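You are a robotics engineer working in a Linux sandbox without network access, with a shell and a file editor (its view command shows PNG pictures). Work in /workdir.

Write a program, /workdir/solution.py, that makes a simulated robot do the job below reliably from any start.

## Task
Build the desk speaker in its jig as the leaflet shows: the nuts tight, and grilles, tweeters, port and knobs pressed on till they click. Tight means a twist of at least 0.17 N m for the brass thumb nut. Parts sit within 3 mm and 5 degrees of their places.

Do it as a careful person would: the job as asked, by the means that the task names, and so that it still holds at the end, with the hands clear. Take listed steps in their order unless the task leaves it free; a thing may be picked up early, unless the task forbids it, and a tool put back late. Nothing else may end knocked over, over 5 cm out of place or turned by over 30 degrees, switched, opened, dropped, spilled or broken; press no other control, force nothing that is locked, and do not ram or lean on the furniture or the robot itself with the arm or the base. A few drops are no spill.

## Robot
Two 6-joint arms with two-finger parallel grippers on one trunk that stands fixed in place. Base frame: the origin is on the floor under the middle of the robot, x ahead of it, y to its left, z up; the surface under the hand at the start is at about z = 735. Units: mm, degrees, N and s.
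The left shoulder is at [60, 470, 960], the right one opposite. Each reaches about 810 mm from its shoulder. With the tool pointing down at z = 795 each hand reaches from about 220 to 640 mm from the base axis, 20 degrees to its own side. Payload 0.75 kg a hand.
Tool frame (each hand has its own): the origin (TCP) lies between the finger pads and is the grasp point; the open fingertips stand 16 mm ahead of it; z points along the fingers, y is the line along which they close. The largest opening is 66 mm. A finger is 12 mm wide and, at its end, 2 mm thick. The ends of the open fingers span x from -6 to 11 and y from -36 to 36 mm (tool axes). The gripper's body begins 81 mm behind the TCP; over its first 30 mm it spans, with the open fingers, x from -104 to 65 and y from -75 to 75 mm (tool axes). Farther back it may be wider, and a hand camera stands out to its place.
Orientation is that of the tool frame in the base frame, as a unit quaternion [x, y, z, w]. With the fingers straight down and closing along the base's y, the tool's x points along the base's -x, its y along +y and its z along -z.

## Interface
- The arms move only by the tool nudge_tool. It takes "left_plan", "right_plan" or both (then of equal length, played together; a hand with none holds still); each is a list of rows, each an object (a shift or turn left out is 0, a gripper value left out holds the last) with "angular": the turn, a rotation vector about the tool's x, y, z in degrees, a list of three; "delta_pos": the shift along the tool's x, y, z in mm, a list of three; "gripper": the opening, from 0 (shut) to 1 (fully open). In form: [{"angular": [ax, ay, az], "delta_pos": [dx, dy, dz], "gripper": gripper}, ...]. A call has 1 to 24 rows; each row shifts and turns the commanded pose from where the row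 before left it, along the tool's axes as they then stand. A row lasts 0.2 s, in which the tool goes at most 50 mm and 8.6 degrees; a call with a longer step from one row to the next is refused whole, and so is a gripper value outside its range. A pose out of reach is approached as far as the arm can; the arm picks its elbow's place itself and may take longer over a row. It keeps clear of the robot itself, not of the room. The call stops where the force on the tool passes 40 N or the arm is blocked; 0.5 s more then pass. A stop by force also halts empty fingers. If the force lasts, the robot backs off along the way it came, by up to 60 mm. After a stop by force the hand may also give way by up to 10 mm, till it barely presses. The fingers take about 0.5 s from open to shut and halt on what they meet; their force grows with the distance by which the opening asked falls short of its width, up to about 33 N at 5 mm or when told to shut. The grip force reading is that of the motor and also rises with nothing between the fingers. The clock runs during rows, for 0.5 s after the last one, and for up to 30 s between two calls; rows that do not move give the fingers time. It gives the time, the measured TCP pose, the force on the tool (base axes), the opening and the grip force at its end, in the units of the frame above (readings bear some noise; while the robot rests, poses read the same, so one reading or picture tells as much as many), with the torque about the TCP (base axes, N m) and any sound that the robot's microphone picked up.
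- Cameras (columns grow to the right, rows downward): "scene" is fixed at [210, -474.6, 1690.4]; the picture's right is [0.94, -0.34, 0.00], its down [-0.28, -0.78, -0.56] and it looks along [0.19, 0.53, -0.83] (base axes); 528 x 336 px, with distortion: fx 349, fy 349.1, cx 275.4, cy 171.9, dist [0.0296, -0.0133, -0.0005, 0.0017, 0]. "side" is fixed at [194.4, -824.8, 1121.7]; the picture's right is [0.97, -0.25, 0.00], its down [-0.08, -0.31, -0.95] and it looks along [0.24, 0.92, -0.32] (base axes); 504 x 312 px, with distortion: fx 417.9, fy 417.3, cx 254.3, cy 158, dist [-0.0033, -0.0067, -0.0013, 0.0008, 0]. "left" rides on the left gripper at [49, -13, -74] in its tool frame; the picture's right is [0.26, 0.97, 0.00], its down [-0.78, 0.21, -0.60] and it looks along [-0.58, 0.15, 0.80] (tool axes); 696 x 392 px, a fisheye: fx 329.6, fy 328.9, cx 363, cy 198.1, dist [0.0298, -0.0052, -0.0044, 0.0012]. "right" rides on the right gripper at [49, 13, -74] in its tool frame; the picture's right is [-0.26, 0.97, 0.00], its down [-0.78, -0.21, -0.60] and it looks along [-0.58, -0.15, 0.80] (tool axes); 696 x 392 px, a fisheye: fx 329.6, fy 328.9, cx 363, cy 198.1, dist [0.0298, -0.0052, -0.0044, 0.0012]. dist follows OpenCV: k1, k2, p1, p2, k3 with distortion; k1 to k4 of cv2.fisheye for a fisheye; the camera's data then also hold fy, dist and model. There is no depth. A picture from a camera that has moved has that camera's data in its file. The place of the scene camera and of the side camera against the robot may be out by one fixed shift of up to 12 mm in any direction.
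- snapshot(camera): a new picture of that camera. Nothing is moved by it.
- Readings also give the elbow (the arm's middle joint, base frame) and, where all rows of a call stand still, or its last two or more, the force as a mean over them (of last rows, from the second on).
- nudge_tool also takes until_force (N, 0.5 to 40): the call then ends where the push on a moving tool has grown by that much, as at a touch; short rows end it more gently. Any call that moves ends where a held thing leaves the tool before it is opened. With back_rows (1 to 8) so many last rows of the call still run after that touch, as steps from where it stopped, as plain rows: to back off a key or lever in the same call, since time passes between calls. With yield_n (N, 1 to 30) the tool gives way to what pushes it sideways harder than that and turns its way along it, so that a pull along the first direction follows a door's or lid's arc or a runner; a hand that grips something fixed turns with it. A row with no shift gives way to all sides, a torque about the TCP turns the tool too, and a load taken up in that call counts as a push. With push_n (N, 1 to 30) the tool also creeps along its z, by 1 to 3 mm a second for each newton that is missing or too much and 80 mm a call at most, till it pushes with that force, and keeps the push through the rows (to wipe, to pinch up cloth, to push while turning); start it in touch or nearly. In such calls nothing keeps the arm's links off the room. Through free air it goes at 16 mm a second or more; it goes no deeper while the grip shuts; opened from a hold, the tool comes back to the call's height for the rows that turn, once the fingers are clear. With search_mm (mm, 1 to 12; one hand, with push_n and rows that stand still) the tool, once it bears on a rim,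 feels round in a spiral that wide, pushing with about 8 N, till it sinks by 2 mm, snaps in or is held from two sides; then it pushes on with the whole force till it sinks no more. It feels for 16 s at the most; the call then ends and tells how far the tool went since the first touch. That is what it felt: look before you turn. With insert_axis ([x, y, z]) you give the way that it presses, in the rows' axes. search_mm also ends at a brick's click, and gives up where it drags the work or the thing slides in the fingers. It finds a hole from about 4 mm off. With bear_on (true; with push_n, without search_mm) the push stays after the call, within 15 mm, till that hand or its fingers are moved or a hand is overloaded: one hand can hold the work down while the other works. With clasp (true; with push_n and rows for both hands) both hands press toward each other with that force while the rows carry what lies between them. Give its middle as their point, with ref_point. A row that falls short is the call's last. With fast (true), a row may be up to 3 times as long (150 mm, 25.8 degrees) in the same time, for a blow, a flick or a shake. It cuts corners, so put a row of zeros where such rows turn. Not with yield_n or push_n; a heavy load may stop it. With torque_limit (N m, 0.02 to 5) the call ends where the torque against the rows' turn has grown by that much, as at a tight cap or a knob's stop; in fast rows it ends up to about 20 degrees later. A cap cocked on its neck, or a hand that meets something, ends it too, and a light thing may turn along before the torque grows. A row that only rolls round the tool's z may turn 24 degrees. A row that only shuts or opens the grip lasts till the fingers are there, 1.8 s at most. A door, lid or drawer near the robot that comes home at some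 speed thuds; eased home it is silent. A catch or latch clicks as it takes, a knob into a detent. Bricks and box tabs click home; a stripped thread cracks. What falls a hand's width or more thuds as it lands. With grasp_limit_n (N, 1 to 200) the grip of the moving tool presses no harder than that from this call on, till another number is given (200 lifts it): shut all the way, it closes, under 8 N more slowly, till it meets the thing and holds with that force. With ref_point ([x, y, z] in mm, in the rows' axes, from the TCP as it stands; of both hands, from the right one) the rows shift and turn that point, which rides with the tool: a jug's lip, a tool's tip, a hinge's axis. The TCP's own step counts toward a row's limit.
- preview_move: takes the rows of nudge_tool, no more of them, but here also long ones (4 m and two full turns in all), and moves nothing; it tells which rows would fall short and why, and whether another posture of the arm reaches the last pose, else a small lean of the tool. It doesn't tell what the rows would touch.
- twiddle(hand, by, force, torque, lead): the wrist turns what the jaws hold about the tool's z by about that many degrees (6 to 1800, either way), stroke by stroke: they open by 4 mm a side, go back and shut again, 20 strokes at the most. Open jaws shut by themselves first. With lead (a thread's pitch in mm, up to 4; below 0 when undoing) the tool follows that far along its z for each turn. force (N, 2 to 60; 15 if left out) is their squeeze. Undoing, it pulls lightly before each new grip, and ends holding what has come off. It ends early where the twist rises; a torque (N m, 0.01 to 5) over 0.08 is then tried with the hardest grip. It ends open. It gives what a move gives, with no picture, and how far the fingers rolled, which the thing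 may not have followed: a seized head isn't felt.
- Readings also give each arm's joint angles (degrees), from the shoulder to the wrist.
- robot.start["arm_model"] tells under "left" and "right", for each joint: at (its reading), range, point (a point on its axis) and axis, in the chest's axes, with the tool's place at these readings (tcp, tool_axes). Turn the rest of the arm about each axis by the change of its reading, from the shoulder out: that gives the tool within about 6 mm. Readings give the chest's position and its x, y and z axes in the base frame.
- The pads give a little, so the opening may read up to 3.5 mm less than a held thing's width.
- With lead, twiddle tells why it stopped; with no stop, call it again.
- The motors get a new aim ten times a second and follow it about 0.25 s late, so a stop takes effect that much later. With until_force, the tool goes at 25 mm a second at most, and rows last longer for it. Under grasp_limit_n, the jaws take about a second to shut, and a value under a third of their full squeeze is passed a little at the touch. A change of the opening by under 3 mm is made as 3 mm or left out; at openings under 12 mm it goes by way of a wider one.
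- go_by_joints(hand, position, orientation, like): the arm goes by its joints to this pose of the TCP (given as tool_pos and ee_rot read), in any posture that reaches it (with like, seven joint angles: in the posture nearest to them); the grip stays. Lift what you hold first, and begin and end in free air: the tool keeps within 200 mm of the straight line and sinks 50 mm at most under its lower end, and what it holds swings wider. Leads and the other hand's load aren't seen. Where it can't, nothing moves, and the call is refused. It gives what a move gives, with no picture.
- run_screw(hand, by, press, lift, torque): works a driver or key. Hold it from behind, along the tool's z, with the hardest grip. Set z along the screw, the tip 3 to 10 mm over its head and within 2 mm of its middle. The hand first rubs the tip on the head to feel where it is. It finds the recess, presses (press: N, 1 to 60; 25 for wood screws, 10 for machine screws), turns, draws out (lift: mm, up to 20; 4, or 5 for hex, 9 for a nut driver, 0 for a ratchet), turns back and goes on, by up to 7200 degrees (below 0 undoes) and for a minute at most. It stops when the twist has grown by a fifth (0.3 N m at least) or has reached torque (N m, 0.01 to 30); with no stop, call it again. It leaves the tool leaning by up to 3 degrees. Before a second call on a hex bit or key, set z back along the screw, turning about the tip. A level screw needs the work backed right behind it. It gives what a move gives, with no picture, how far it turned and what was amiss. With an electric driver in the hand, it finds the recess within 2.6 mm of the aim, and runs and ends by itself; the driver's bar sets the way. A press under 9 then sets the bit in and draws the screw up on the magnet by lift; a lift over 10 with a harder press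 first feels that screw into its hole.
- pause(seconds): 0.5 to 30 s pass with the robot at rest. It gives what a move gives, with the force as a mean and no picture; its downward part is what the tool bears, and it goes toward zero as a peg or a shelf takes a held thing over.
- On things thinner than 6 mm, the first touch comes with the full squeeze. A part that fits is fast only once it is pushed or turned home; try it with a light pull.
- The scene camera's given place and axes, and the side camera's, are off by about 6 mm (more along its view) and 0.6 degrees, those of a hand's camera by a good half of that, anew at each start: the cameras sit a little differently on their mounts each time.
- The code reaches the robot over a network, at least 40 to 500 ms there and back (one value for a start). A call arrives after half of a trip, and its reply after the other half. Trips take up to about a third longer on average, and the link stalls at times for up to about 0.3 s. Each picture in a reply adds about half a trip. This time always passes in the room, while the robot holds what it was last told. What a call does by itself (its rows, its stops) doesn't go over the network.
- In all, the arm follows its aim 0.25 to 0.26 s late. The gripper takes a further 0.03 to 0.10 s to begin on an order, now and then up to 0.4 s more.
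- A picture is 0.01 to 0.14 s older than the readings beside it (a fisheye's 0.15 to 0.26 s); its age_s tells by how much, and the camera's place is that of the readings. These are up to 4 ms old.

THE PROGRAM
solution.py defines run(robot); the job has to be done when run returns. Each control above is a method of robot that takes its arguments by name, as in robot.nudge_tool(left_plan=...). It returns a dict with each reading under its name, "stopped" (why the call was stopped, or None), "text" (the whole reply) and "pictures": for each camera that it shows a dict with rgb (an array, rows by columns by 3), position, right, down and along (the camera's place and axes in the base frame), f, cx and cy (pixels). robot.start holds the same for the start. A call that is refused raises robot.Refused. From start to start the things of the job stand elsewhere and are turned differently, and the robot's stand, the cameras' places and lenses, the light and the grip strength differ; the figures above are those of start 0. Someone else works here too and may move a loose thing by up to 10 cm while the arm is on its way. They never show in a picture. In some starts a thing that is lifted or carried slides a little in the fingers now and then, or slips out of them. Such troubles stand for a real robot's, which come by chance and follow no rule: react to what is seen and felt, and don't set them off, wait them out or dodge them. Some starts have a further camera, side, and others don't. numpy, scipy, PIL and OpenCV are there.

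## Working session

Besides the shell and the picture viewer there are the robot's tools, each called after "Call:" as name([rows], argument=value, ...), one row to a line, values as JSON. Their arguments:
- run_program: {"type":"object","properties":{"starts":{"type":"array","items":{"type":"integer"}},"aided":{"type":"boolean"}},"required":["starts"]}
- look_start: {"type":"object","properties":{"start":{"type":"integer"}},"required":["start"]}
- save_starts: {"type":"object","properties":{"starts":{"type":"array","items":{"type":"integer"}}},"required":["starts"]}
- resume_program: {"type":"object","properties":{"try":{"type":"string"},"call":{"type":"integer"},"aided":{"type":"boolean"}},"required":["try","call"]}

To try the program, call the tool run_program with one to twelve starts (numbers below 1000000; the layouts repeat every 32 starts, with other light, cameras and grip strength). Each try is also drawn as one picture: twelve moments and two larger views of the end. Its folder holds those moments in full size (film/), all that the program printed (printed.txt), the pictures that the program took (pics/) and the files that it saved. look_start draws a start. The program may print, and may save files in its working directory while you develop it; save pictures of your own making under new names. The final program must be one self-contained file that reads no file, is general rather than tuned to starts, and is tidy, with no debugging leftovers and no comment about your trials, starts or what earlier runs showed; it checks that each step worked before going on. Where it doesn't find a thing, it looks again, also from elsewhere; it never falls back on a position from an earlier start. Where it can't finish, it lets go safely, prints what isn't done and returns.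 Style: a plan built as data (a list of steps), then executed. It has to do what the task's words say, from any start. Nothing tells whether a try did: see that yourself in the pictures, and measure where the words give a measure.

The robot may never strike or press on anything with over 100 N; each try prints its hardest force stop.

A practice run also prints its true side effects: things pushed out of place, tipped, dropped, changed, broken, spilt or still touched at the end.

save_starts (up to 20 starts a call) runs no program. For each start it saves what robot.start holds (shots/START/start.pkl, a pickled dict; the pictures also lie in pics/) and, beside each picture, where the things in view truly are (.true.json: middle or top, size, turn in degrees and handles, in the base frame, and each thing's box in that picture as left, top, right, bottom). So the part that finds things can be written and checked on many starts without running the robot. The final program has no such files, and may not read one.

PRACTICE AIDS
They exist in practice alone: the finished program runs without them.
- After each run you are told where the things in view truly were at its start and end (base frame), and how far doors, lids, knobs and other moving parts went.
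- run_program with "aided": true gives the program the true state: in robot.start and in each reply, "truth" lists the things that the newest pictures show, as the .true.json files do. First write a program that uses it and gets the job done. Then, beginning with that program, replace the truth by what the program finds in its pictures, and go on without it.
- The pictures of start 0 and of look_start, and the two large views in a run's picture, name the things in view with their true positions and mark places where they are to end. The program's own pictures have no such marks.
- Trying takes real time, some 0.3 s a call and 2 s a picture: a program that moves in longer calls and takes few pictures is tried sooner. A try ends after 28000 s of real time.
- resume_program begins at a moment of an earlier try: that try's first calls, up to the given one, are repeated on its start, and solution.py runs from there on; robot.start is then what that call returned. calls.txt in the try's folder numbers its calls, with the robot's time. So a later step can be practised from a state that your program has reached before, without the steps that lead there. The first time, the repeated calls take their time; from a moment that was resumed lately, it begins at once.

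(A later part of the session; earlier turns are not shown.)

```bash
cd /workdir; cat src/a_base.py src/b_shape.py src/c_view.py src/d_models.py
```

```text
from contextlib import suppress
from itertools import product

import cv2
import numpy as np
from scipy.spatial.transform import Rotation

cv2.setNumThreads(1)

# ---------------------------------------------------------------------------------------------
# Poses: 4 x 4 matrices, millimetres and degrees
# ---------------------------------------------------------------------------------------------

UP = np.array([0.0, 0.0, 1.0])
TABLE = 735.0


def rot_y(angle):
    c, s = np.cos(np.radians(angle)), np.sin(np.radians(angle))
    return np.array([[c, 0, s], [0, 1, 0], [-s, 0, c]])


def rot_z(angle):
    c, s = np.cos(np.radians(angle)), np.sin(np.radians(angle))
    return np.array([[c, -s, 0], [s, c, 0], [0, 0, 1]])


def rot(vector):
    return cv2.Rodrigues(np.radians(np.asarray(vector, float)))[0]


def rotvec(R):
    return Rotation.from_matrix(R).as_rotvec(degrees=True)


def pose(p=(0, 0, 0), R=None):
    T = np.eye(4)
    T[:3, 3] = p
    if R is not None:
        T[:3, :3] = R
    return T


def upright(x, y, z, yaw=0.0):
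    return pose((x, y, z), rot_z(yaw))


def inv(T):
    return pose(-T[:3, :3].T @ T[:3, 3], T[:3, :3].T)


def apply(T, points):
    return np.asarray(points, float) @ T[:3, :3].T + T[:3, 3]


def shifted(T, by):
    return pose(T[:3, 3] + by, T[:3, :3])


def lifted(T, height):
    return shifted(T, height * UP)


def turned(T, R, pivot):
    return pose(pivot + R @ (T[:3, 3] - pivot), R @ T[:3, :3])


def twisted(T, twist, pivot):
    """T turned by twist[3:] about the pivot, then shifted by twist[:3]."""
    return shifted(turned(T, rot(twist[3:]), pivot), twist[:3])


def twist_between(A, B, pivot):
    """The twist about the pivot that takes A to B."""
    D = B @ inv(A)
    return np.r_[apply(D, pivot) - pivot, rotvec(D[:3, :3])]


def yaw_of(T):
    return np.degrees(np.arctan2(T[1, 0] - T[0, 1], T[0, 0] + T[1, 1]))


def levelled(T):
    return upright(*T[:3, 3], yaw_of(T))


def tilt_of(T):
    return np.degrees(np.arccos(np.clip(T[2, 2], -1, 1)))


def wrap(angle, period=360.0):
    return (angle + period / 2) % period - period / 2


def unit(v):
    return v / np.maximum(np.linalg.norm(v, axis=-1, keepdims=True), 1e-12)


def distance(A, B):
    """The level distance between two poses."""
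    return float(np.linalg.norm(A[:2, 3] - B[:2, 3]))


# ---------------------------------------------------------------------------------------------
# Shapes: coloured boxes and upright cylinders
# ---------------------------------------------------------------------------------------------

SIDE_SHADE = 0.55


def box(x, y, z, colour, edges=True):
    return "box", np.array([sorted(x), sorted(y), sorted(z)], float).T.ravel(), colour, edges


def cylinder(x, y, z, diameter, colour, edges=True):
    return "cylinder", np.array([x, y, z[0], diameter / 2, 0, z[1]], float), colour, edges


def spot(x, y, z, diameter, colour):
    """A hole or a round patch in a top face."""
    return cylinder(x, y, (z, z + 0.02), diameter, colour)


def span(middle, size):
    return middle - size / 2, middle + size / 2


class Shape:
    """A rigid thing made of solids, with points spread along its edges.

    plain: it looks so like its surroundings that the light decides which side of an edge is the brighter."""

    def __init__(self, solids, spacing=3.0, plain=False):
        solids = sorted(solids, key=lambda solid: solid[0])
        self.solids = solids
        self.boxes = np.array([s[1] for s in solids if s[0] == "box"]).reshape(-1, 6)
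        self.cylinders = np.array([s[1] for s in solids if s[0] == "cylinder"]).reshape(-1, 6)
        self.colours = np.array([s[2] for s in solids], float)
        self.spacing, self.plain = spacing, plain
        rows = [np.c_[points, tangents, np.full(len(points), i)]
                for i, (kind, size, _, edges) in enumerate(solids) if edges
                for points, tangents in (self._box_edges if kind == "box" else self._rims)(size)]
        self.rigid_edges = np.vstack(rows + [np.zeros((0, 7))])
        ends = np.vstack([self.boxes[:, :3], self.boxes[:, 3:]] + [
            [[x - r, y - r, z0], [x + r, y + r, z1]] for x, y, z0, r, _, z1 in self.cylinders])
        self.low, self.high = ends.min(0), ends.max(0)

    def _spread(self, start, end):
        count = max(1, int(np.linalg.norm(end - start) / self.spacing))
        along = (np.arange(count) + 0.5)[:, None] / count
        return start + along * (end - start), np.tile(unit(end - start), (count, 1))

    def _box_edges(self, size):
        for axis in range(3):
            for a in (0, 3):
                for b in (0, 3):
                    i, j = (axis + 1) % 3, (axis + 2) % 3
                    start = size[:3].copy()
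                    start[i], start[j] = size[i + a], size[j + b]
                    end = start.copy()
                    end[axis] = size[axis + 3]
                    if end[axis] - start[axis] > 1.0:
                        yield self._spread(start, end)

    def _rims(self, size):
        x, y, z0, radius, _, z1 = size
        angle = np.linspace(0, 2 * np.pi, max(10, int(2 * np.pi * radius / self.spacing)), False)
        c, s = np.cos(angle), np.sin(angle)
        for z in (z1, z0) if z1 - z0 > 0.5 else (z1,):
            yield np.c_[x + radius * c, y + radius * s, z + 0 * c], np.c_[-s, c, 0 * c]

    def edges(self, eye):
        """Rows of point, tangent and solid, with the cylinders' outlines as seen from the eye."""
        rows = [self.rigid_edges]
        for i, (x, y, z0, radius, _, z1) in enumerate(self.cylinders, len(self.boxes)):
            away = np.hypot(eye[0] - x, eye[1] - y)
            if self.solids[i][3] and z1 - z0 > 2 and away > radius * 1.2:
                for side in (-1, 1):
                    a = np.arctan2(eye[1] - y, eye[0] - x) + side * np.arccos(radius / away)
                    foot = np.array([x + radius * np.cos(a), y + radius * np.sin(a), z0])
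                    points, tangents = self._spread(foot, foot + (z1 - z0) * UP)
                    rows.append(np.c_[points, tangents, np.full(len(points), i)])
        return np.vstack(rows)

    def cast(self, eye, rays):
        """How far each ray goes till it meets the shape, and the colour there."""
        reach = np.full(len(rays), np.inf)
        colour = np.zeros((len(rays), 3))
        inverse = 1 / np.where(np.abs(rays) < 1e-9, 1e-9, rays)
        a, b = (self.low - eye) * inverse, (self.high - eye) * inverse
        near = np.flatnonzero(np.minimum(a, b).max(1) <= np.maximum(a, b).min(1))
        if not len(near):
            return reach, colour
        rays, inverse = rays[near], inverse[near]

        def slab(table, axis):
            a = np.outer(inverse[:, axis], table[:, axis] - eye[axis])
            b = np.outer(inverse[:, axis], table[:, axis + 3] - eye[axis])
            return np.minimum(a, b), np.maximum(a, b)

        (x0, x1), (y0, y1) = slab(self.boxes, 0), slab(self.boxes, 1)
        offset = self.cylinders[:, :2] - eye[:2]
        flat = np.maximum((rays[:, :2] ** 2).sum(1), 1e-12)[:, None]
        middle = rays[:, :2] @ offset.T / flat
        half = middle ** 2 - ((offset ** 2).sum(1) - self.cylinders[:, 3] ** 2) / flat
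        half = np.where(half > 0, np.sqrt(np.abs(half)), -1.0)
        side_in = np.hstack([np.maximum(x0, y0), middle - half])
        side_out = np.hstack([np.minimum(x1, y1), middle + half])
        top_in, top_out = slab(np.vstack([self.boxes, self.cylinders]), 2)
        enter = np.maximum(side_in, top_in)
        enter[(enter > np.minimum(side_out, top_out)) | (enter < 0)] = np.inf
        first = np.arange(len(rays)), enter.argmin(1)
        reach[near] = enter[first]
        shade = np.where(top_in[first] > side_in[first], 1.0, SIDE_SHADE)
        colour[near] = self.colours[first[1]] * shade[:, None]
        return reach, colour

    def seen(self, view, T, others=(), most=500):
        """The edge points in sight, with the colour step that is expected across each: zero for any."""
        rows = self.edges(apply(inv(T), view.eye))
        rows = rows[view.shows(view.project(apply(T, rows[:, :3])))]
        if len(rows) > 4 * most:
            rows = rows[np.linspace(0, len(rows) - 1, 4 * most).astype(int)]
        points = apply(T, rows[:, :3])
        pixels, normals = view.normals(points, rows[:, 3:6] @ T[:3, :3].T)
        rays = view.rays(np.vstack([pixels, pixels - 1.3 * normals, pixels + 1.3 * normals]))
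        reach, colour, _ = cast_scene([(self, T), *others], view.eye, rays)
        reach, colour = reach.reshape(3, -1), colour.reshape(3, -1, 3)
        step = colour[2] - colour[1]
        contrast = np.linalg.norm(step, axis=1) / (np.linalg.norm(colour[1] + colour[2], axis=1) + 1)
        seen = (reach[0] > np.linalg.norm(points - view.eye, axis=1) - 0.3) & (self.plain | (contrast > 0.06))
        step[self.plain & (contrast < 0.36)] = 0
        return rows[seen], unit(step[seen])


def cast_scene(things, eye, rays):
    """Casts rays against (shape, pose) pairs and the table: their reach, colour and thing."""
    reach = np.where(rays[:, 2] < 0, (TABLE - 0.5 - eye[2]) / np.minimum(rays[:, 2], -1e-9), 1e5)
    colour = np.tile(np.array(GREY, float), (len(rays), 1))
    which = np.full(len(rays), -1)
    for i, (shape, T) in enumerate(things):
        far, seen = shape.cast(apply(inv(T), eye), rays @ T[:3, :3])
        nearer = far < reach + (30 if i == 0 else 0) * (which < 0)
        reach[nearer], colour[nearer], which[nearer] = far[nearer], seen[nearer], i
    return reach, colour, which


# ---------------------------------------------------------------------------------------------
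# Pictures, and fitting shapes to their edges
# ---------------------------------------------------------------------------------------------

class Fit:
    """A fitted pose: how well it is pinned down, and what share of its edges was found."""

    def __init__(self, T, information=None, share=0.0, count=0):
        self.T, self.information, self.share, self.count = T, information, share, count


class View:
    """One picture of a hand's fisheye camera, with the camera's pose T."""

    def __init__(self, picture, T):
        self.T = T
        self.image = cv2.GaussianBlur(picture["rgb"].astype(np.float32), (0, 0), 0.7)
        self.focal = np.array([picture["f"], picture.get("fy", picture["f"])])
        self.centre = np.array([picture["cx"], picture["cy"]])
        self.dist = np.asarray(picture["dist"], float)
        self.size = np.array(self.image.shape[1::-1])
        self.free = np.zeros(self.image.shape[:2], np.uint8)
        cv2.circle(self.free, tuple(int(c) for c in self.centre), int(1.08 * self.focal[0]), 1, -1)
        self.free[:3] = self.free[-3:] = self.free[:, :3] = self.free[:, -3:] = 0

    @property
    def eye(self):
        return self.T[:3, 3]

    def _bent(self, angle):
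        return angle * np.polyval(np.r_[self.dist[::-1], 1], angle ** 2)

    def project(self, points):
        local = (points - self.eye) @ self.T[:3, :3]
        radius = np.maximum(np.hypot(local[..., 0], local[..., 1]), 1e-9)
        angle = np.arctan2(radius, local[..., 2])
        bent = np.where(angle < 1.4, self._bent(angle), angle + 0.1)
        return self.centre + self.focal * local[..., :2] * (bent / radius)[..., None]

    def rays(self, pixels):
        flat = (np.asarray(pixels, float) - self.centre) / self.focal
        bent = np.maximum(np.linalg.norm(flat, axis=-1), 1e-9)
        angle = bent
        for _ in range(4):
            angle = angle + bent - self._bent(angle)
        local = np.concatenate([flat * (np.sin(angle) / bent)[..., None], np.cos(angle)[..., None]], -1)
        return local @ self.T[:3, :3].T

    def on_level(self, pixels, z):
        rays = self.rays(pixels)
        return self.eye + rays * ((z - self.eye[2]) / np.minimum(rays[..., 2:], -1e-3))

    def sample(self, pixels, image=None):
        image = self.image if image is None else image
        grid = np.asarray(pixels, np.float32).reshape(len(pixels), -1, 2)
        values = cv2.remap(image, grid, None, cv2.INTER_LINEAR, borderMode=cv2.BORDER_REPLICATE)
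        return values.reshape(np.shape(pixels)[:-1] + image.shape[2:])

    def shows(self, pixels):
        u = np.clip(np.rint(pixels), 0, self.size - 1).astype(int)
        return self.free[u[..., 1], u[..., 0]] > 0

    def hide(self, corners, margin=7):
        """Takes a convex piece of the hand out of what the picture is said to show."""
        along = np.linspace(0, 1, 6)[:, None, None, None]
        pixels = self.project((corners[:, None] * along + corners[None] * (1 - along)).reshape(-1, 3))
        hull = cv2.convexHull(np.rint(pixels).astype(np.int32))
        cv2.fillConvexPoly(self.free, hull, 0)
        cv2.polylines(self.free, [hull], True, 0, margin)

    def normals(self, points, tangents):
        pixels = self.project(points)
        along = unit(self.project(points + 0.1 * tangents) - pixels)
        return pixels, np.c_[-along[:, 1], along[:, 0]]

    def edge_offsets(self, pixels, normals, steps, reach):
        """How far along its normal each edge lies in the picture, and how marked it is."""
        offsets = np.arange(-reach - 1.5, reach + 1.6, 0.5)
        line = pixels[:, None] + offsets[None, :, None] * normals[:, None]
        aside = np.c_[normals[:, 1], -normals[:, 0]][:, None]
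        profile = sum(self.sample(line + k * aside) for k in (-1.2, 0, 1.2)) / 3
        change = profile[:, 2:] - profile[:, :-2]
        size = np.linalg.norm(change, axis=2)
        agreement = np.einsum("nkc,nc->nk", change, steps) / (size + 1e-3) + ~steps.any(1)[:, None]
        slope = size * np.clip(0.25 + 1.5 * agreement, 0, 1) * self.shows(line[:, 1:-1])
        middle = slope[:, 1:-1]
        peak = (middle >= slope[:, :-2]) & (middle > slope[:, 2:])
        marked = middle / (np.linalg.norm(profile[:, 2:-2], axis=2) + 60)
        merit = np.minimum(marked, 0.1) * peak * np.exp(-0.8 * (offsets[2:-2] / reach) ** 2)
        i, k = np.arange(len(pixels)), merit.argmax(1)
        a, b, c = slope[i, k], slope[i, k + 1], slope[i, k + 2]
        fine = np.clip(0.25 * (c - a) / np.maximum(2 * b - a - c, 1e-6), -0.3, 0.3)
        return offsets[2:-2][k] + fine, marked[i, k] * peak[i, k]

    def fit(self, shape, start, leeway, pivot=None, others=(), reaches=(6, 3, 2), prior=None):
        """Moves the shape from its start pose onto the picture's edges.

        leeway: how far the pose may be from the prior, as a twist about the pivot."""
        prior = start if prior is None else prior
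        pivot = prior[:3, 3] if pivot is None else pivot
        stiffness = np.diag(1 / np.square(leeway)) if np.ndim(leeway) == 1 else np.linalg.inv(leeway)
        twist = twist_between(prior, start, pivot)
        for reach in reaches:
            T = twisted(prior, twist, pivot)
            rows, steps = shape.seen(self, T, others)
            if len(rows) < 6:
                return Fit(T)
            points = apply(T, rows[:, :3])
            pixels, normals = self.normals(points, rows[:, 3:6] @ T[:3, :3].T)
            offsets, marked = self.edge_offsets(pixels, normals, steps, reach)
            pull = np.stack([((self.project(points + 0.1 * e) - pixels) * normals).sum(1) * 10
                             for e in np.eye(3)], 1)
            J = np.hstack([pull, np.radians(np.cross(points - pivot - twist[:3], pull))])
            trust = np.clip((marked - 0.012) / 0.04, 0, 1) * min(1.0, 60 / len(rows))
            change = np.zeros(6)
            for scale in np.geomspace(reach, max(0.5, reach / 6), 7):
                weight = trust / (1 + ((offsets - J @ change) / scale) ** 2) ** 2 / max(0.5, reach / 6) ** 2
                information = J.T @ (J * weight[:, None])
                change = np.linalg.solve(information + stiffness, J.T @ (weight * offsets) - stiffness @ twist)
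            twist = twist_between(prior, twisted(T, change, pivot + twist[:3]), pivot)
        found = (np.abs(offsets - J @ change) < 1.0) & (marked > 0.02)
        return Fit(twisted(prior, twist, pivot), information, found.mean(), int(found.sum()))

    def best_shifts(self, shape, T, radius, others=(), count=1):
        """The shifts in the picture that lay most of the shape's edges on matching ones."""
        rows, steps = shape.seen(self, T, others, most=300)
        if len(rows) < 6:
            return []
        pick = np.linspace(0, len(rows) - 1, min(len(rows), 250)).astype(int)
        rows, steps = rows[pick], steps[pick]
        pixels, normals = self.normals(apply(T, rows[:, :3]), rows[:, 3:6] @ T[:3, :3].T)
        soft = cv2.GaussianBlur(self.image, (0, 0), 1.5)
        scale = (self.free / (np.linalg.norm(soft, axis=2) + 60))[..., None].astype(np.float32)
        slopes = np.dstack([np.gradient(soft, axis=1) * scale, np.gradient(soft, axis=0) * scale])
        slopes = np.pad(slopes, ((radius, radius), (radius, radius), (0, 0)))
        total = np.zeros((radius + 1, radius + 1), np.float32)
        for (u, v), normal, step in zip(np.rint(pixels).astype(int), normals, steps):
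            patch = slopes[v:v + 2 * radius + 1:2, u:u + 2 * radius + 1:2]
            across = patch[..., :3] * np.float32(normal[0]) + patch[..., 3:] * np.float32(normal[1])
            total += np.clip(across @ np.float32(step) if step.any() else np.abs(across).sum(2) / 2, -0.01, 0.03)
        peaks = np.argwhere(total == cv2.dilate(total, np.ones((5, 5))))
        peaks = peaks[np.argsort(-total[tuple(peaks.T)])[:count]]
        return [(total[v, u] / len(rows) / 0.03, pixels.mean(0), 2.0 * np.array([u, v]) - radius)
                for v, u in peaks]

    def search(self, shape, prior, leeway, pivot, radius, others=(), variants=(), tries=2):
        """Fits a shape that may be far from its prior in the picture."""
        starts = []
        for T in (prior, *variants):
            for score, middle, shift in self.best_shifts(shape, T, radius, others, tries):
                a, b = self.rays([middle, middle + shift])
                starts.append((score, turned(T, rot(np.degrees(np.cross(a, b))), self.eye)))
        starts.sort(key=lambda start: -start[0])
        fits = [self.fit(shape, T, leeway, pivot, others, (12, 8, 5, 3, 2), prior) for _, T in starts[:tries]]
        return max(fits, key=lambda fit: fit.share, default=Fit(prior))


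# ---------------------------------------------------------------------------------------------
# The kit. Each part's origin is the middle of its underside, its axes are the cabinet's when fitted
# ---------------------------------------------------------------------------------------------

GREY, PLY, WALNUT, SHADOW = (165, 165, 162), (235, 190, 130), (125, 85, 55), (45, 35, 25)
BLACK, BRASS, SILVER, WHITE = (35, 33, 32), (215, 165, 45), (215, 215, 215), (235, 232, 222)
RED, GREEN, BLUE, FOAM = (200, 25, 28), (20, 125, 55), (15, 100, 200), (215, 200, 105)
STEEL = (150, 155, 147)

CABINET_FOOT = TABLE - 0.7
FLOOR, RIM, FACE, STUD_TOP, SHAFT_TOP = 8.8, 69.7, 78.7, 87.0, 89.8
END_WALL = 135.5
SIGNS = (1, -1)
STUDS = [(-50, 120), (50, 120), (-50, -120), (50, -120)]


def cabinet_solids():
    solids = [box((-61, 61), (-131, 131), (0, FLOOR), (200, 160, 110), False)]
    solids += [cylinder(x, y, (RIM, STUD_TOP), 5, SILVER) for x, y in STUDS]
    for s in SIGNS:
        solids += [box((s * 61, s * 70), (-140, 140), (0, RIM), WALNUT),
                   box((-61, 61), (s * 131, s * 140), (0, RIM), WALNUT),
                   box((s * 60.99, s * 61), (-131, 131), (FLOOR, FLOOR + 0.01), WALNUT),
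                   box((-61, 61), (s * 130.99, s * 131), (FLOOR, FLOOR + 0.01), WALNUT),
                   cylinder(16, s * 21, (FLOOR, 17.7), 4, (170, 115, 20)),
                   box((-48.2, -3.8), (s * 33.9, s * 36.7), (FLOOR, 16.3), BLACK),
                   box((-48.2, -45.4), (s * 14.4, s * 36.7), (FLOOR, 16.3), BLACK),
                   box((-6.6, -3.8), (s * 14.4, s * 36.7), (FLOOR, 16.3), BLACK)]
        for u in SIGNS:
            solids += [box((u * 39.3, u * 61), (s * 109.3, s * 131), (FLOOR, RIM), PLY)]
            solids += [box((u * 55.1, u * 61), (s * 42 + k * 3.4, s * 42 + k * 8.5), (FLOOR, 66.9), PLY)
                       for k in SIGNS]
    return solids


def baffle_solids(z=0.0):
    holes = [(-26, 0, 28)] + [(x, y, 6.3) for x, y in STUDS]
    for s in SIGNS:
        holes += [(-18, s * 78, 42), (38, s * 78, 24), (39, s * 16, 9)]
    return [box((-70, 70), (-140, 140), (z, z + 9), (245, 195, 125))] + [
        spot(x, y, z + 9, diameter, SHADOW) for x, y, diameter in holes]


def closed_cabinet_solids():
    return [box((-70, 70), (-140, 140), (0, RIM), WALNUT), *baffle_solids(RIM),
            *[cylinder(x, y, (FACE, STUD_TOP), 5, SILVER) for x, y in STUDS],
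            *[cylinder(39, s * 16, (FACE, SHAFT_TOP - 1), 6, STEEL) for s in SIGNS]]


def amplifier_solids():
    solids = [box(span(0, 44.4), span(0, 56.8), (0, 1.6), GREEN), box((-19.1, -5.1), span(0, 21.6), (1.6, 20.5), BLACK)]
    for s in SIGNS:
        solids += [box(span(8, 17.3), span(s * 16, 15.3), (1.6, 24.55), (60, 130, 85), False),
                   box(span(8, 17.3), span(s * 16, 15.3), (24.55, 24.6), WHITE),
                   cylinder(8, s * 16, (24.6, 78.5), 6, STEEL), spot(8, s * 16, 80.5, 4.2, WHITE),
                   spot(-15, s * 21, 1.6, 4.3, (75, 85, 72))]
    return solids


def pad_solids(width):
    return [box(span(0, 76.8), span(0, width - 1), (0, 28), FOAM)]


OUTWARD_PITCHES = (0, 8, 16, 20, 24, 28, 32, 40)
PITCHES = OUTWARD_PITCHES + (-10, -20, -30)


class Grip:
    """Where the fingertips go on a part, how the hand may be turned there, and what counts against it."""

    def __init__(self, point, width, yaws=(0,), leans=(0,), pitches=PITCHES, cost=0.0):
        self.point, self.width, self.cost = np.array(point, float), width, cost
        self.turns = list(product(yaws, pitches, leans))

    def tool(self, yaw, pitch, lean):
        """The tool's pose in the part's axes, with the fingertips' lowest corner at the grip's height."""
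        R = pointing(yaw, pitch, lean)
        return pose(self.point + TIP_HALF_WIDTH * abs(R[2, 0]) * UP - R @ TIP, R)


class Kind:
    """A sort of part.

    outline: the height and size of its plainest rim. period: the least turn that leaves it the same.
    foot: the height that it lies at in the kit. crisp: whether its edges tell how far away it is.
    rim: the opening at which the fingertips bear on its rim, to press it home."""

    def __init__(self, name, solids, outline, colour, period, grips, spacing=2.0,
                 foot=TABLE, weight=0.3, squeeze=200, crisp=True, plain=False, rim=None):
        self.name, self.shape, self.colour = name, Shape(solids, spacing, plain), np.array(colour, float)
        self.level, self.size, self.period, self.grips = outline[0], outline[1:], period, grips
        self.foot, self.weight, self.squeeze, self.crisp, self.rim = foot, weight, squeeze, crisp, rim
        self.round = len(self.size) == 1
        self.height = self.shape.high[2]
        self.radius = self.size[0] / 2 if self.round else float(np.hypot(*self.shape.high[:2]))
        self.middle = self.height / 2 * UP


def round_kind(name, solids, level, diameter, colour, grip_height, rim=None):
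    return Kind(name, solids, (level, diameter), colour, 15, [Grip((0, 0, grip_height), diameter)], 1.5, rim=rim)


CABINET = Kind("cabinet", cabinet_solids(), (RIM, 140, 280), (150, 110, 70), 180, [], 3.0)
CLOSED_CABINET = Shape(closed_cabinet_solids())
BAFFLE = Kind("baffle", baffle_solids(), (9, 140, 280), PLY, 360,
              [Grip((-53.8, 0, -1), 32.5, (90, -90), pitches=(0, 8, 16, 24, 30))], 3.0, foot=TABLE + 20, weight=2.0)
AMPLIFIER = Kind("amplifier", amplifier_solids(), (1.6, 44.4, 56.8), (70, 125, 85), 360,
                 [Grip((8, 0, 12), 47.4, (0, 180)), Grip((4, 0, 17), 47.4, (0, 180), cost=0.8)])
BATTERY = Kind("battery", [box(span(0, 34.7), span(0, 63.2), (1, 18.3), BLUE),
                           box(span(0, 16.4), span(0, 50.8), (18.3, 18.6), WHITE)],
               (17, 37, 66), (100, 150, 210), 180,
               [Grip((0, y, z), 37, (90,), cost=0.03 * abs(y) + 0.2 * (z - 9))
                for y in (0, 10, -10, 20, -20, 26, -26) for z in (9, 12)], weight=0.9)
# Held off its middle, a divider's near end shows to the camera.
DIVIDER = Kind("divider", [box(span(0, 119.6), span(0, 5.6), (0, 60), PLY)], (60, 120.8, 6), PLY, 180,
               [Grip((-30, 0, 43), 6, pitches=OUTWARD_PITCHES)], foot=TABLE + 5, crisp=False, plain=True)
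PAD = Kind("pad", pad_solids(46), (28, 78, 46), FOAM, 180,
           [Grip((x, 0, z), 44, leans=(-4, 0, 4), cost=0.02 * abs(x) + 0.4 * (z - 18))
            for x in (0, 7, -7, 14, -14) for z in (18, 21)], 3.0, weight=0.0, squeeze=6, crisp=False)
NUT = round_kind("nut", [cylinder(0, 0, (0, 3), 10, BRASS, False), cylinder(0, 0, (3, 12.2), 24.5, BRASS),
                         spot(0, 0, 12.2, 6, SHADOW)], 12.2, 24.5, BRASS, 3.0)
DRIVER = round_kind("driver", [cylinder(0, 0, (0, 11), 32, BLACK), cylinder(0, 0, (11, 16), 33, BLACK, False),
                               cylinder(0, 0, (16, 21), 38, BLACK, False), cylinder(0, 0, (21, 29.2), 51.5, SILVER)],
                    29.2, 51.5, SILVER, 22.0)
GRILLE = round_kind("grille", [cylinder(0, 0, (0, 14.2), 58, (45, 45, 45))], 14.2, 58, (60, 60, 60), 5.0, rim=50)
TWEETER = round_kind("tweeter", [cylinder(0, 0, (0, 10.5), 23, BLACK), cylinder(0, 0, (10.5, 19), 32.3, SILVER),
                                 spot(0, 0, 19, 21.4, (70, 68, 68))], 19, 32.3, (130, 130, 130), 11.5, rim=27)
PORT = round_kind("port", [cylinder(0, 0, (0, 35.4), 27.4, BLACK), cylinder(0, 0, (35.4, 42.1), 39, (50, 48, 46)),
                           spot(0, 0, 42.1, 26.9, (12, 12, 12))], 42.1, 39, BLACK, 35.5, rim=31)
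KNOB = round_kind("knob", [cylinder(0, 0, (0, 15.5), 20.2, RED)], 15.5, 20.2, RED, 5.0, rim=8)

RACK_SLOTS = (22, -22)
RACK = Shape([box(span(0, 84), (y + s * 3.5, y + s * 13), (-5, 18), WALNUT, False) for s in SIGNS for y in RACK_SLOTS])
FULL_RACK = Kind("divider rack", RACK.solids + [box(span(0, 120.8), span(y, 6), (0, 60), PLY) for y in RACK_SLOTS],
                 (60, 120.8, 50), (150, 115, 70), 180, [], 3.0, foot=DIVIDER.foot)
REST = Shape([box(span(0, 140), span(0, 280), (-20, -0.1), GREY)])
JIG = Shape([box((u * 45, u * 95), (s * 115, s * 165), (0, 20), PLY) for u in SIGNS for s in SIGNS])

# ---------------------------------------------------------------------------------------------
# The hand, in tool axes
# ---------------------------------------------------------------------------------------------

MIRROR = {"left": 1, "right": -1}
FULL_OPENING = 66.0
TIP = np.array([4.5, 0.0, 15.0])
TIP_HALF_WIDTH = 5.0
PINCH = TIP - 6 * UP
# Sections through a finger: z, its two ends along x, and its two faces outward of the opening.
FINGER = [(14.3, (-0.5, 9.5), (0.0, 1.8)), (-38.0, (-19.0, 20.1), (4.8, 22.9)),
          (-50.0, (-23.5, 28.0), (5.0, 36.0)), (-81.0, (-34.0, 30.0), (6.0, 38.0))]
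# The undersides of the left hand's body, its far bracket and its camera: two ends as x and z, and the span along y.
HAND_FACES = [((-32, -81), (34, -81), (-75, 75)), ((-32, -105), (-104, -98), (-25, 25)),
              ((34, -86), (57, -69), (-30, 1)), ((57, -69), (76, -85), (-30, 1))]


def finger_pieces(width):
    """The corners of the convex pieces of both fingers."""
    return [np.array([(x, s * (width / 2 + y), z) for z, xs, ys in pair for x in xs for y in ys])
            for s in SIGNS for pair in zip(FINGER, FINGER[1:])]


class FingerOutline:
    """The dark outline of the open fingers, as a hand's own camera sees it."""

    def __init__(self, width):
        (z0, x0, y0), (z1, x1, y1) = FINGER[:2]
        lines = [((x1[0], y1[0], z1), (x0[0], y0[0], z0), 18), ((x0[0], y0[0], z0), (x0[1], y0[0], z0), 4),
                 ((x0[1], y0[1] * 0.7, z0), (x1[1], y1[1], z1), 22)]
        rows = []
        for s in SIGNS:
            for start, end, count in lines:
                start, end = ((np.add(p, (0, width / 2, 0))) * (1, s, 1) for p in (start, end))
                along = np.linspace(0, 1, count + 2)[1:-1, None]
                rows.append(np.c_[start + along * (end - start), np.tile(-s * unit(end - start), (count, 1))])
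        self.rows = np.vstack(rows)

    def seen(self, view, T, others=(), most=None):
        return self.rows, unit(np.ones((len(self.rows), 3)))


def hand_points(side, width):
    """Points spread over the fingers and over the underside of the hand's body."""
    points = []
    for (z0, xs0, ys0), (z1, xs1, ys1) in zip(FINGER, FINGER[1:]):
        for s in np.linspace(0, 1, int((z0 - z1) / 3.5)):
            xs, ys = np.add(xs0, s * np.subtract(xs1, xs0)), np.add(ys0, s * np.subtract(ys1, ys0))
            points += [(x, sign * (width / 2 + y), z0 + s * (z1 - z0))
                       for x in np.linspace(*xs, 5) for y in ys for sign in SIGNS]
    for start, end, ys in HAND_FACES:
        points += [(x, MIRROR[side] * y, z) for x, z in np.linspace(start, end, 7)
                   for y in np.linspace(*ys, 5 + (ys[1] - ys[0]) // 12)]
    return np.array(points)
```

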